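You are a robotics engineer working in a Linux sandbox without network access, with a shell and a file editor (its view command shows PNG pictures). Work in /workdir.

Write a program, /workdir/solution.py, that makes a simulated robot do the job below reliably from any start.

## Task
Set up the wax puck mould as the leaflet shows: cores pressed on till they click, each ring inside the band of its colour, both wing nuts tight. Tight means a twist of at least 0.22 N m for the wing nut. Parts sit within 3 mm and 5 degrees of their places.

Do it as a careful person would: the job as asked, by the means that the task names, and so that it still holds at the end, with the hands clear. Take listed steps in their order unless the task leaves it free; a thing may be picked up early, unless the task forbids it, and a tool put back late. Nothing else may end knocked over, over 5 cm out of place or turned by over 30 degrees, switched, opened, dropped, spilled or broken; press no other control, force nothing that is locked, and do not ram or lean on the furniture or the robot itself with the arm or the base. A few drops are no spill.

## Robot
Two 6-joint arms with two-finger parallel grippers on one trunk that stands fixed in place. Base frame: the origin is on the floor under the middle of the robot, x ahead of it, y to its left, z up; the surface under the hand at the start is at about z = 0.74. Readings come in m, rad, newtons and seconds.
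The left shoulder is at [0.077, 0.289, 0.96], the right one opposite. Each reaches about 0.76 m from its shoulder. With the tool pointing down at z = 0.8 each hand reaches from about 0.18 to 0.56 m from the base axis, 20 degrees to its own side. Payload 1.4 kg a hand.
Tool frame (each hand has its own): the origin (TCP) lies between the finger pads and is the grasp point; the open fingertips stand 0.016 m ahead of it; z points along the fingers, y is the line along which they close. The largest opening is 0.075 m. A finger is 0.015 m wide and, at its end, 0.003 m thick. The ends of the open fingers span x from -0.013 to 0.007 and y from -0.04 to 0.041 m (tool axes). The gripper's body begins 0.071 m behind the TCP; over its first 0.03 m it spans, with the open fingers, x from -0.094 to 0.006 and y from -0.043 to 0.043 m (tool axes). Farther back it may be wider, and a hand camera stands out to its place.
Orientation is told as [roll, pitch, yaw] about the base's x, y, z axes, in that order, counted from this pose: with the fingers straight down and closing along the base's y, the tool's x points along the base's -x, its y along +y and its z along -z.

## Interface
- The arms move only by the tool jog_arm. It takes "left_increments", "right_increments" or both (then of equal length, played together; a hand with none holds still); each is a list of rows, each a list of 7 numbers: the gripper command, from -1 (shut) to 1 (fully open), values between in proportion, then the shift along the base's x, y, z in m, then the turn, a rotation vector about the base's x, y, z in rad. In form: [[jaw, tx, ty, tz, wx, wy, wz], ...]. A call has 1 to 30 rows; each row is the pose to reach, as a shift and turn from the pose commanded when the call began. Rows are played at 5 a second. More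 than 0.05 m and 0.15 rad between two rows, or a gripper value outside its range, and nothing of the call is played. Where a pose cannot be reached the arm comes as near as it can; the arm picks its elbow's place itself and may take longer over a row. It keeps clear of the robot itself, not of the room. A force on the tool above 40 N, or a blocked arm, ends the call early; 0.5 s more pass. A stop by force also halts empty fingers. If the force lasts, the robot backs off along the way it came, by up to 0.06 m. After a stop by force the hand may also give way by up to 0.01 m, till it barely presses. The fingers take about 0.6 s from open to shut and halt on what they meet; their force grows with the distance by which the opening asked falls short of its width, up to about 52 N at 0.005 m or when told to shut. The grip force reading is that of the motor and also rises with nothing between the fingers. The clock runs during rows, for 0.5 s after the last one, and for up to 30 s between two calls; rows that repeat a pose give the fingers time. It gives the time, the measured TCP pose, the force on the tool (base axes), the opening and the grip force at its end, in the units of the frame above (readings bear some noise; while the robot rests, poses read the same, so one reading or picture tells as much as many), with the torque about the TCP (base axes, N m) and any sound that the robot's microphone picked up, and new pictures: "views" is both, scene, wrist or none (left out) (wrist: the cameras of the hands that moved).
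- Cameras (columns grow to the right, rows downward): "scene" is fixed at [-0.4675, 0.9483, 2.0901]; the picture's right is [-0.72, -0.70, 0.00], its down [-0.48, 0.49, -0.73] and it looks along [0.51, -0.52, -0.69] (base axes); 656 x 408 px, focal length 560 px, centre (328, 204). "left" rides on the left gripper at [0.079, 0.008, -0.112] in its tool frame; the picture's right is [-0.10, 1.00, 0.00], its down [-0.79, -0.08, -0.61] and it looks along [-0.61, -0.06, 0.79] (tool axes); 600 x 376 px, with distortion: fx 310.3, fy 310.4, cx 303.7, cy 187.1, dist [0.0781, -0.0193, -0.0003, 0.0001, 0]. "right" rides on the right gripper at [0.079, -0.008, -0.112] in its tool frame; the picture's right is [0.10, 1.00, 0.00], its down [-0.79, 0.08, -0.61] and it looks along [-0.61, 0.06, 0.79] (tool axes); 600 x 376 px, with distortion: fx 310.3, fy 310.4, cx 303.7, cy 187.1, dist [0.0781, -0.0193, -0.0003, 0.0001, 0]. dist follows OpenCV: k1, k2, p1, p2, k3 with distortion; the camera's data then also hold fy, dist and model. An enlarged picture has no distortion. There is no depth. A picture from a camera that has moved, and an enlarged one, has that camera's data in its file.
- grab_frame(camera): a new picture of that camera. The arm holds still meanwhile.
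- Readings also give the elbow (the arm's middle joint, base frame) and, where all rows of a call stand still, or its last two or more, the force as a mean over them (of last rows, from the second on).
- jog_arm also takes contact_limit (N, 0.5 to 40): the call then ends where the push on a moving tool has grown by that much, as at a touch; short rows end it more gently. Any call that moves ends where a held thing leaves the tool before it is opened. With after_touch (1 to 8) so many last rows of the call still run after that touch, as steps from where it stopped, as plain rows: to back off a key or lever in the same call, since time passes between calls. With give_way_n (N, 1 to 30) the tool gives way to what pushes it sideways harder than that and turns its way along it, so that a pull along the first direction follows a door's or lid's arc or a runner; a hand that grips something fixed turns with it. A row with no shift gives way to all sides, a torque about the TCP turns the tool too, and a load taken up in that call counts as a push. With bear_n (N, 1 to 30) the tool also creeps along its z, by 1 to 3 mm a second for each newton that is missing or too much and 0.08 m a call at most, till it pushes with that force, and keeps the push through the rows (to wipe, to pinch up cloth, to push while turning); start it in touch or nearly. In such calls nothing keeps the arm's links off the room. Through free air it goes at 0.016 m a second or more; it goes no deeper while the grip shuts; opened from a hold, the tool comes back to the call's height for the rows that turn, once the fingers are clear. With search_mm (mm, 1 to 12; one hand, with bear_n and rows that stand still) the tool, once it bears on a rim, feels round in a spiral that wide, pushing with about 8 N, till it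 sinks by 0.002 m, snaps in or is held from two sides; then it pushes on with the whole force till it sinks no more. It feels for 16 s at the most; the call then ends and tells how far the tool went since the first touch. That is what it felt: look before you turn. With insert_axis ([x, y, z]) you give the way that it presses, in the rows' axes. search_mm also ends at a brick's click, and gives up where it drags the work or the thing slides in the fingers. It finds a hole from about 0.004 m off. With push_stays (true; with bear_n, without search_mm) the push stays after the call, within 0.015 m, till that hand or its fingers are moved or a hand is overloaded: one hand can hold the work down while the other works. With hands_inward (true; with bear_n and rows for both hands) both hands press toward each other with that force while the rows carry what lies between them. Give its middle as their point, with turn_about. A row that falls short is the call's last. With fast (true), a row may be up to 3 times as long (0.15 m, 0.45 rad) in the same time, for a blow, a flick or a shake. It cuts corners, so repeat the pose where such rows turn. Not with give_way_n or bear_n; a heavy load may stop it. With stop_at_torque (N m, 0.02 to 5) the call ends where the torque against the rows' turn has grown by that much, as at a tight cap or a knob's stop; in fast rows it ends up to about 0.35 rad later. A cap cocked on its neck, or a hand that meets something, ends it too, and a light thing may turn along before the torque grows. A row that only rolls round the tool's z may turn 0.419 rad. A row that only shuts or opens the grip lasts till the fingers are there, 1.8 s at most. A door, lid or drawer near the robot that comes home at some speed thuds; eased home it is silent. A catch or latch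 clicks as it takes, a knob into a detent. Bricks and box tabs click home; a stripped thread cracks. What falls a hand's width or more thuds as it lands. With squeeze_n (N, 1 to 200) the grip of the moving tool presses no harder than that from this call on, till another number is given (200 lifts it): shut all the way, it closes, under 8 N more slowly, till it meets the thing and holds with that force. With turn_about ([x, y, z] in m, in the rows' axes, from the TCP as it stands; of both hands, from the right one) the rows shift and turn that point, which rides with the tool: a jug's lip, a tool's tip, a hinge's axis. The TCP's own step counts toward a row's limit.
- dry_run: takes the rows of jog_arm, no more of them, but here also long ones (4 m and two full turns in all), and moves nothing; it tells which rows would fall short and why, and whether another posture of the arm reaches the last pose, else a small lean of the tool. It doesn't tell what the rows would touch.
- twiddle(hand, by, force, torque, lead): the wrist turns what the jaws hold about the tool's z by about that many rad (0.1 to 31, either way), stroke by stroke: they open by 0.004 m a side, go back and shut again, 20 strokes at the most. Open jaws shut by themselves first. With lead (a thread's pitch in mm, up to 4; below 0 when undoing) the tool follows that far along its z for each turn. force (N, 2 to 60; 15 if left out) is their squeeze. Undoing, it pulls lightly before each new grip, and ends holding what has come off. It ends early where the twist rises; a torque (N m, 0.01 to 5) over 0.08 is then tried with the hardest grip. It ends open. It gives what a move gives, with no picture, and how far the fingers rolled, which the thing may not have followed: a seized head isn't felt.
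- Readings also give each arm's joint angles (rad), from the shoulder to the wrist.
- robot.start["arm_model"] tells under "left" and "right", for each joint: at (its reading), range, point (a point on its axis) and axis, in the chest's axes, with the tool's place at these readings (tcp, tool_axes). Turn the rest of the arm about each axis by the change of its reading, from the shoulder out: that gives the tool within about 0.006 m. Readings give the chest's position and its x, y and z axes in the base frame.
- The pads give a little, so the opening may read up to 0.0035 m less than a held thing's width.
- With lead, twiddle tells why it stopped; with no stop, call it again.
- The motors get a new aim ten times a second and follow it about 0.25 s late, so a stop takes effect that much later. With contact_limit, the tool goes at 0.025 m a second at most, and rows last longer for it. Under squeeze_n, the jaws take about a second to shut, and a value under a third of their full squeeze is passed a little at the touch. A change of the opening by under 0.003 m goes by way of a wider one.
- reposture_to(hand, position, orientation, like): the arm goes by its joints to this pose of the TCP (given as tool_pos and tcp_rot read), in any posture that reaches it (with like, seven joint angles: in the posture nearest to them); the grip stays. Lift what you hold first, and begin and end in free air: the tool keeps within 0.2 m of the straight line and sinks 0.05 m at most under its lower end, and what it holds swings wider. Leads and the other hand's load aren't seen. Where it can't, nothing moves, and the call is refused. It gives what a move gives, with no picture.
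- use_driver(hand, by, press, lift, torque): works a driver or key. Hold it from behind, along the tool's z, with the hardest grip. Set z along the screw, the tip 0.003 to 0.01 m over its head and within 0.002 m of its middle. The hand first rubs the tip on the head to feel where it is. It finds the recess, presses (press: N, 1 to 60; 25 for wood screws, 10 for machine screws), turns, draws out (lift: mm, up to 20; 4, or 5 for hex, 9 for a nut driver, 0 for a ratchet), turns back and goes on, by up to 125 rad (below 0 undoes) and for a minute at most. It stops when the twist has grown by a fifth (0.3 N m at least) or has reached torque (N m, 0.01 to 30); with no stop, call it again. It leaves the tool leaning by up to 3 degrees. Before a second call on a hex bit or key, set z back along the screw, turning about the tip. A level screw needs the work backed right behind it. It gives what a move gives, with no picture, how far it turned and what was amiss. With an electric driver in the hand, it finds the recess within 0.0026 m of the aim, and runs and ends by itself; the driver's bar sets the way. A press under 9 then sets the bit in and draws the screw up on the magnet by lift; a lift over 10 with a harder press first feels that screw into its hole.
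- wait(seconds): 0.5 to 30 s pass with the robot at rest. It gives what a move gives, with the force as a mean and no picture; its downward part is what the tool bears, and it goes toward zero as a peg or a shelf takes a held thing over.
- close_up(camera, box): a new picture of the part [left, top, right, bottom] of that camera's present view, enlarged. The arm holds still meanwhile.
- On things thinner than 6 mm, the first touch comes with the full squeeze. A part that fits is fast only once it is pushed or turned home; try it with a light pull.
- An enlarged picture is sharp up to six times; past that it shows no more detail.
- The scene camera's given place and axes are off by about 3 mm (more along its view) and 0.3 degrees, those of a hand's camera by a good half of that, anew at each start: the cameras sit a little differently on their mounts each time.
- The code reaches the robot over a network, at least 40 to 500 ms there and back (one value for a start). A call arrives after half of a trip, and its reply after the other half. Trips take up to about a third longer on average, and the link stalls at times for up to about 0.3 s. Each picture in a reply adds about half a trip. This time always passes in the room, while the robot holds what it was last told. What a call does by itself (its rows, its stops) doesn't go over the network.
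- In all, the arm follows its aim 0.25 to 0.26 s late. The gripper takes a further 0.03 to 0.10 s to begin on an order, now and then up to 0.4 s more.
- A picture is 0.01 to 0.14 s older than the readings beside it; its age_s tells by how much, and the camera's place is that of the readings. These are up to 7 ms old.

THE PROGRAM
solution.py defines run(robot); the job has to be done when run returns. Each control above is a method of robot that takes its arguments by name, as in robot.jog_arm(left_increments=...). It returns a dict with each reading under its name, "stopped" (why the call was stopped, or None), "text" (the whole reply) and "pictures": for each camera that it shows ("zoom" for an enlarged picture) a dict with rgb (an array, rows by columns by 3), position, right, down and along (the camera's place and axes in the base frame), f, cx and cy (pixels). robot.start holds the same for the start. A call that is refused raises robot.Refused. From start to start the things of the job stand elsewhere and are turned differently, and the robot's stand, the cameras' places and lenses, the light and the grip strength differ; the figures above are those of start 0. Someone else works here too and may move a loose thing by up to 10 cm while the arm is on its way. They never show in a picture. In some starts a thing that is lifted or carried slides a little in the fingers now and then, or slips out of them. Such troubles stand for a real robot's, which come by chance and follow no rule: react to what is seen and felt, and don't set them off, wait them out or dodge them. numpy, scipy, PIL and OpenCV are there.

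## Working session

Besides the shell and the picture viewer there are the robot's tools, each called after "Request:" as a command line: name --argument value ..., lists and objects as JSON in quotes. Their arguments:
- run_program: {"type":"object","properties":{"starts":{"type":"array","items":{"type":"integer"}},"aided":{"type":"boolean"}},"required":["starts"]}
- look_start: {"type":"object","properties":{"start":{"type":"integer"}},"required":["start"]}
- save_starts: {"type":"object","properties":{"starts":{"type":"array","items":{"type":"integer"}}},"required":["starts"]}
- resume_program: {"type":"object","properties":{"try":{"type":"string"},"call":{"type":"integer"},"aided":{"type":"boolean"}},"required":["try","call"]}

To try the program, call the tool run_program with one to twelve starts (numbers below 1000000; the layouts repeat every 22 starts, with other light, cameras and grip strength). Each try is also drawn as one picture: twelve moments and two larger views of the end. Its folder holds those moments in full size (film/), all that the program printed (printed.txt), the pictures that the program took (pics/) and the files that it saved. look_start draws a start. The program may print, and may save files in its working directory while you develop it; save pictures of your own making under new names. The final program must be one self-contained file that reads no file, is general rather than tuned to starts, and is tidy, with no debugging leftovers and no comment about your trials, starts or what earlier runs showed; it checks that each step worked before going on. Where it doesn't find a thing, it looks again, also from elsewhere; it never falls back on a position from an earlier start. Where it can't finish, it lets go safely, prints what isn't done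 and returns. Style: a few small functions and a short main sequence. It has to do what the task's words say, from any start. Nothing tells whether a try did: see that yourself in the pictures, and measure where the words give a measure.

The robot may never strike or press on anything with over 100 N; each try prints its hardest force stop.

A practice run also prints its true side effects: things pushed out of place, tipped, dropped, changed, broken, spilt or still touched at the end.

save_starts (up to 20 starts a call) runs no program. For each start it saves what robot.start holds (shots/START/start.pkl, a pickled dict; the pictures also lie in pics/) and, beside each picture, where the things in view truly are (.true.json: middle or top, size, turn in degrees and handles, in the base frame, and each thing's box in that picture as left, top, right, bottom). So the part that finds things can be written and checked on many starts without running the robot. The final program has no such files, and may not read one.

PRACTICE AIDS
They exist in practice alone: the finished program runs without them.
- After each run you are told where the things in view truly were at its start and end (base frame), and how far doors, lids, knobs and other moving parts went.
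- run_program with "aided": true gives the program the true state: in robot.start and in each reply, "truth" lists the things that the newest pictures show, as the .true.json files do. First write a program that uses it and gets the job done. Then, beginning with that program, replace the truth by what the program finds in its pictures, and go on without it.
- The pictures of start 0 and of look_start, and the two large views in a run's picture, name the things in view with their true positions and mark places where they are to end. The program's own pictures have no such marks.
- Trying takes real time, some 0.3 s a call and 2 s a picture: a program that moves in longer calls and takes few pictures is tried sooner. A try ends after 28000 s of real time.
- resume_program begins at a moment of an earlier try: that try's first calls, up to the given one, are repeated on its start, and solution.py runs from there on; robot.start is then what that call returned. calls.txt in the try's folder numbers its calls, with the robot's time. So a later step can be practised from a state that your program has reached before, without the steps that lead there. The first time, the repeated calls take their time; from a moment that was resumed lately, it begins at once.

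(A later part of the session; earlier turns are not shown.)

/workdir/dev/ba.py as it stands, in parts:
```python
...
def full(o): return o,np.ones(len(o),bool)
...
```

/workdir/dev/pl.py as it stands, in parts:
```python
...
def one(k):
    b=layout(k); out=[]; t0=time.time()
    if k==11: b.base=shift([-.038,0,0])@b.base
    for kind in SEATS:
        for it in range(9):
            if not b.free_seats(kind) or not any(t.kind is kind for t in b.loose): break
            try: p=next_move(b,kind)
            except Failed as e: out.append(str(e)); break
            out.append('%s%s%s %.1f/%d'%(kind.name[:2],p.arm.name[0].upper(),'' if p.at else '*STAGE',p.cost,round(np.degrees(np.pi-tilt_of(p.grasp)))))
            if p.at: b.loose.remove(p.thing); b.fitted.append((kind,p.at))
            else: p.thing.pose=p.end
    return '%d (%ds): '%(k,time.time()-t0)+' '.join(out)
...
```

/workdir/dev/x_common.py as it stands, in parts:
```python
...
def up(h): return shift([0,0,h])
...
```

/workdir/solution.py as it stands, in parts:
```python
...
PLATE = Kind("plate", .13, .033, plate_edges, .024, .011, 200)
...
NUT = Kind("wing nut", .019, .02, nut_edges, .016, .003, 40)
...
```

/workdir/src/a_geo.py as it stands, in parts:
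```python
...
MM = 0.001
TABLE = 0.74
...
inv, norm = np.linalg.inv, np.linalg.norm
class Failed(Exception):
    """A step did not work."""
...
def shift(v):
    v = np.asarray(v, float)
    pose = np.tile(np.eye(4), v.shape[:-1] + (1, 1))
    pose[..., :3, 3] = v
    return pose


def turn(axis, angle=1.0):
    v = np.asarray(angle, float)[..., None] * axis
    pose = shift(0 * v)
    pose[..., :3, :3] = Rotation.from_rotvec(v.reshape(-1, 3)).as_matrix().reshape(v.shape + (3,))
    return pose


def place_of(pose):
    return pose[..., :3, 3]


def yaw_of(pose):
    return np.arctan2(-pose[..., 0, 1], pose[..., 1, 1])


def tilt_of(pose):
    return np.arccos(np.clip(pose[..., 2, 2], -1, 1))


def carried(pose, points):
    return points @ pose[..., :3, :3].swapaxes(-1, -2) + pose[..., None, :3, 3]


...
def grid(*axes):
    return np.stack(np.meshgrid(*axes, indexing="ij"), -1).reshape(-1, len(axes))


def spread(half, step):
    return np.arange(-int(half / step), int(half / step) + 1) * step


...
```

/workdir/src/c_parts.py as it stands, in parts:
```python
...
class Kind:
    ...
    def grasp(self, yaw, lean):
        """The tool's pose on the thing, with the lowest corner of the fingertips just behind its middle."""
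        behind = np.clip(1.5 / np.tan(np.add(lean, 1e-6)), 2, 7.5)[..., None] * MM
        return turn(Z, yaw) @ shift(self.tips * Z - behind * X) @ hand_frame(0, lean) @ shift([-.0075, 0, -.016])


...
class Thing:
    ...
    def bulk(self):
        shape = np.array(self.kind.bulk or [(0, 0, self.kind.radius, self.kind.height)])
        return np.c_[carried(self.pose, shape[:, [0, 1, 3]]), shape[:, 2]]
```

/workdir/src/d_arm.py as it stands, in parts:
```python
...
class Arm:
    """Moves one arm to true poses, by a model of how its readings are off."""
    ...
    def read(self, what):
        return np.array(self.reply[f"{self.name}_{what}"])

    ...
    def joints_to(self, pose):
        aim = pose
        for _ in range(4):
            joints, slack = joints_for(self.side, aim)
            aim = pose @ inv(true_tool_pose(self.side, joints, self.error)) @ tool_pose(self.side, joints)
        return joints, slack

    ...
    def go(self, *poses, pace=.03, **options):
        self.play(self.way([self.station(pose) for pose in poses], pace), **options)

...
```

View /tmp/a.png

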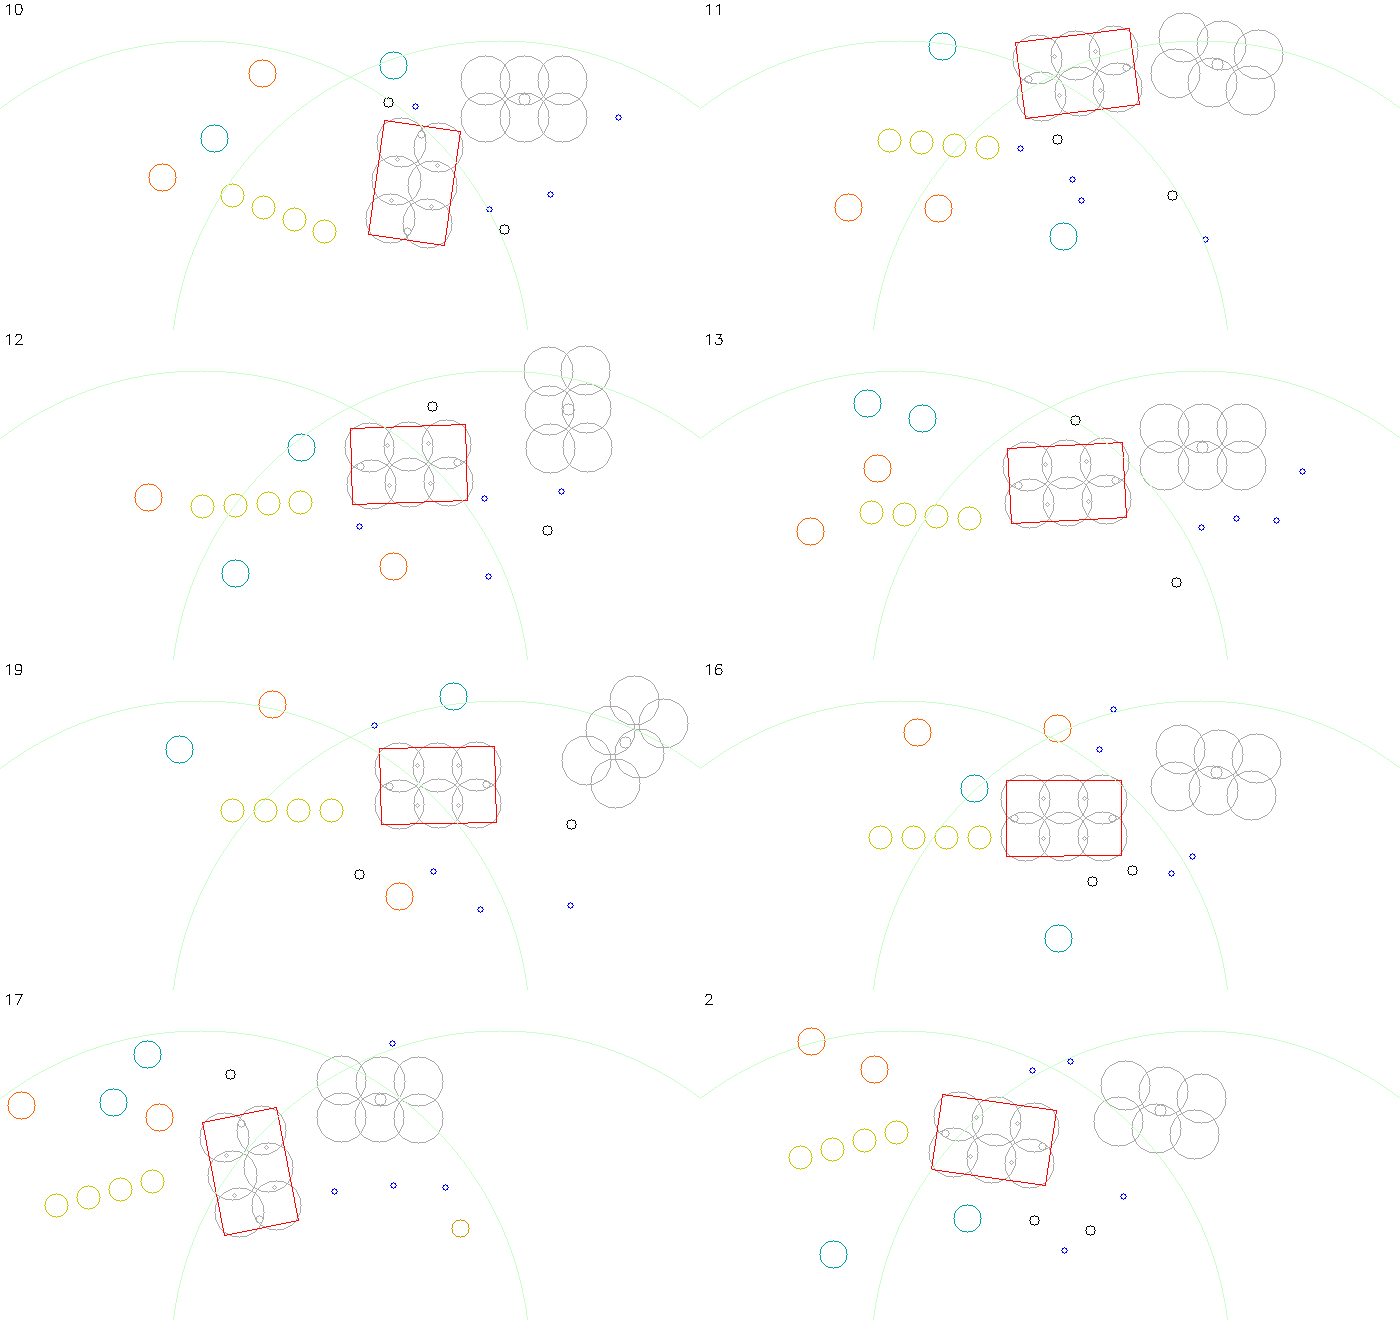

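```bash
cd /workdir; cat > src/e_plan.py <<'E'


# ---------------------------------------------------------------- planning a move

LEANS = np.linspace(0, .84, 13)
SPINS = np.linspace(0, 2 * np.pi, 64, endpoint=False)
FIRST_TWIST = 8                    # steps of SPINS by which a nut is turned on before it is let go
TRUNK = grid([.108], spread(.4, .04), [.845], [.05])
CAMERA = np.array([(x, y, z) for x, z in ((62, -125), (96, -99), (110, -117)) for y in range(-25, 26, 10)]) * MM
AWKWARD = 5


class Bench:
    """The arms, and what is known of the things on the table."""

    def __init__(self, robot):
        self.arms = [Arm(robot, "left"), Arm(robot, "right")]
        self.base, self.loose, self.fitted, self.board = None, [], [], []

    def seat(self, kind, at):
        return self.base @ shift([*at, kind.seat])

    def free_seats(self, kind):
        return [at for at in SEATS[kind] if (kind, at) not in self.fitted]

    def cylinders(self, but, later=()):
        """Upright cylinders (x, y, top, radius) round all other things, with these later steps taken as done."""
        fitted = self.fitted + [(kind, at) for kind in later for at in SEATS[kind]]
        things = [Thing(BASE, self.base), *self.loose, *(Thing(kind, self.seat(kind, at)) for kind, at in fitted)]
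        return np.vstack([thing.bulk() for thing in things if thing is not but] + self.board)


@dataclass
class Plan:
    """How to move a thing: the tool's pose on it, and the thing's poses where it is taken and left."""
    cost: float
    arm: Arm = None
    thing: Thing = None
    grasp: np.ndarray = None
    opening: float = None
    start: np.ndarray = None
    end: np.ndarray = None
    at: tuple = None               # its seat on the base; None if it is only put down


def finger_points(opening):
    """Points on the fingers and the gripper's body (tool frame)."""
    sections = (16, -7.5, 2.5), (2, -18, 4), (-12, -31, 6), (-26, -42, 11), (-38, -51, 16), (-50, -94, 21), (-71, -94, 21)
    return np.vstack([grid(np.linspace(back, 7.5, 5), side * (opening / 2 / MM + np.array([0, thick])), [z])
                      for z, back, thick in sections for side in (1, -1)]) * MM


def clearance(points, cylinders):
    """The least distance of each set of points from upright cylinders."""
    return np.min([np.maximum(norm(points[..., :2] - [x, y], axis=-1) - radius, points[..., 2] - top).min(-1)
                   for x, y, top, radius in cylinders], 0)


def efforts(arm, poses, grasps, opening, cylinders):
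    """How awkward each grasp (rows) is on a thing in each of these poses (columns); infinite out of reach."""
    tools, centre = poses @ grasps[:, None], place_of(poses[0])
    leeway = np.minimum(arm.leeway(tools), arm.leeway(up(.03) @ tools))
    cost, within = np.full(leeway.shape, np.inf), leeway > .003
    if within.any():
        apart = norm(cylinders[:, :2] - centre[:2], axis=1)
        beside = (apart > .005) & (apart < .17) & (cylinders[:, 2] > centre[2] + .006)
        fingers, camera = carried(tools[within], finger_points(opening)), carried(tools[within], CAMERA)
        room = np.min([clearance(fingers, [*cylinders[beside], *TRUNK]), clearance(camera, [*cylinders, *TRUNK]),
                       camera[..., 2].min(1) - TABLE], 0)
        cost[within] = (2 * np.exp(-leeway[within] / .012) + 8 * np.exp(-np.maximum(room, -.008) / .004)
                        + abs(arm.joints_to(tools[within])[0][:, 4:]) @ [.4, .15])
    return cost


def holds(kind):
    """Ways to hold a kind of thing, as rows of the hand's yaw on it, its lean and its extra height, and the opening."""
    yaws, rises = SPINS[:32] if kind is PLATE else [0], [0, .009] if kind.height > .03 else [0]
    askew = [(grid([-1, -.7, -.35, .35, .7, 1], LEANS, [0]), .05)] if kind is NUT else []
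    return [(grid(yaws, LEANS, rises), kind.width + .014)] + askew


def plans(arm, thing, cylinders, goal, at):
    """Ways for an arm to take a thing to its seat, or to a spot on the table."""
    kind = thing.kind
    starts = shift(place_of(thing.pose)) @ turn(Z, yaw_of(thing.pose) + SPINS[::32 if kind.oblong else 1])
    ends = goal @ turn(Z, SPINS[::32 if kind is PLATE else 1])
    for ways, opening in holds(kind):
        yaw, lean, rise = ways.T
        askew = yaw * (kind is NUT)                 # a nut that is gripped askew turns square in the jaws
        grasps = up(rise) @ kind.grasp(yaw, lean)
        taking = efforts(arm, starts, grasps, opening, cylinders)
        if np.isfinite(taking.min()):
            leaving = efforts(arm, ends, turn(Z, -askew) @ grasps, kind.width + .012, cylinders)
            if kind is NUT and at:
                leaving = np.maximum(leaving, np.roll(leaving, FIRST_TWIST, 1))
            total = taking.min(1) + leaving.min(1) + lean + 100 * rise + 1.5 * np.sqrt(abs(askew))
            k = total.argmin()
            yield Plan(total[k], arm, thing, grasps[k], opening, starts[taking[k].argmin()], ends[leaving[k].argmin()], at)


def cheapest(options):
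    return min(options, key=lambda plan: plan.cost, default=Plan(np.inf))


def best_plan(bench, thing, cylinders, goal, at=None):
    return cheapest(plan for arm in bench.arms for plan in plans(arm, thing, cylinders, goal, at))


def free_spots(bench, thing):
    """Poses on the open table for a thing, the handiest for both arms first."""
    spots = grid(np.arange(.27, .55, .03), spread(.5, .03), [TABLE])
    poses = (shift(spots)[:, None] @ turn(Z, SPINS[:32:8 if thing.kind is PLATE else 32])).reshape(-1, 4, 4)
    shape = Thing(thing.kind, np.eye(4)).bulk()
    room = clearance(carried(poses, shape[:, :3] * [1, 1, 0]), bench.cylinders(thing)) - shape[0, 3]
    return sorted(poses[room > .035], key=lambda pose: norm(place_of(pose)[:2] - [.33, 0]))


def next_move(bench, kind):
    """Plans the hardest move that is left for this kind of part, by way of the table if it can't be made in one go."""
    things, seats = [thing for thing in bench.loose if thing.kind is kind], bench.free_seats(kind)
    if not things:
        raise Failed(f"no loose {kind.name} is in sight")
    direct = [[best_plan(bench, thing, bench.cylinders(thing), bench.seat(kind, at), at) for at in seats] for thing in things]
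    costs = np.array([[min(plan.cost, 999) for plan in row] for row in direct])
    row, column = max(zip(*linear_sum_assignment(costs)), key=lambda pair: costs[pair])
    options, thing, at = [direct[row][column]], things[row], seats[column]
    if options[0].cost > AWKWARD:
        cylinders = bench.cylinders(thing)
        for spot in free_spots(bench, thing)[:36:3]:
            options.append(best_plan(bench, thing, cylinders, spot))
            options[-1].cost += 2 + best_plan(bench, Thing(kind, spot), cylinders, bench.seat(kind, at), at).cost
    return cheapest(options)


def shut_in(bench, thing):
    """Whether a thing would be awkward to take once the steps before its own are done."""
    later = list(SEATS)[:list(SEATS).index(thing.kind)]
    now, then = (best_plan(bench, thing, bench.cylinders(thing, steps), thing.pose).cost for steps in ((), later))
    return then > now + AWKWARD
E
python3 - <<'E'
s=open('/workdir/src/a_geo.py').read()
s=s.replace('''def turn(axis''','''def up(height):
    return shift(np.multiply.outer(height, Z))


def turn(axis''',1)
open('/workdir/src/a_geo.py','w').write(s)
s=open('/workdir/dev/pl.py').read()
s=s.replace('''    for kind in SEATS:
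''','''    for t in b.loose:
        if shut_in(b,t):
            p=best_plan(b,t,b.cylinders(t),free_spots(b,t)[0]); out.append('ASIDE %s %.1f/%d'%(t.kind.name,p.cost,round(np.degrees(np.pi-tilt_of(p.grasp))))); t.pose=p.end
    for kind in SEATS:
''').replace("            out.append('%s%s%s","            if p.arm is None: out.append('NONE '+kind.name); break\n            if p.cost>2.5 or not p.at: out.append('%s%s%s")
open('/workdir/dev/pl.py','w').write(s)
E
cd dev; time OMP_NUM_THREADS=1 python3 pl.py
```

```text
0 (30s): 
1 (28s): 
2 (31s): 
3 (30s): 
4 (31s): 
5 (34s): teL 14.9/48
6 (34s): orL*STAGE 3.1/28
7 (34s): 
8 (28s): 
9 (28s): 
10 (29s): waR 2.8/24
11 (34s): teL 2.7/44 waR 8.8/48
12 (31s): ASIDE washer 1.3/36
13 (26s): ASIDE washer 1.1/36
14 (32s): 
15 (35s): 
16 (31s): orL 2.8/48
17 (32s): 
18 (31s): 
19 (26s): teR 3.2/48 teL 3.1/48
20 (29s): 
21 (28s): 
real	5m43.293s
user	11m20.596s
sys	0m1.215s
```

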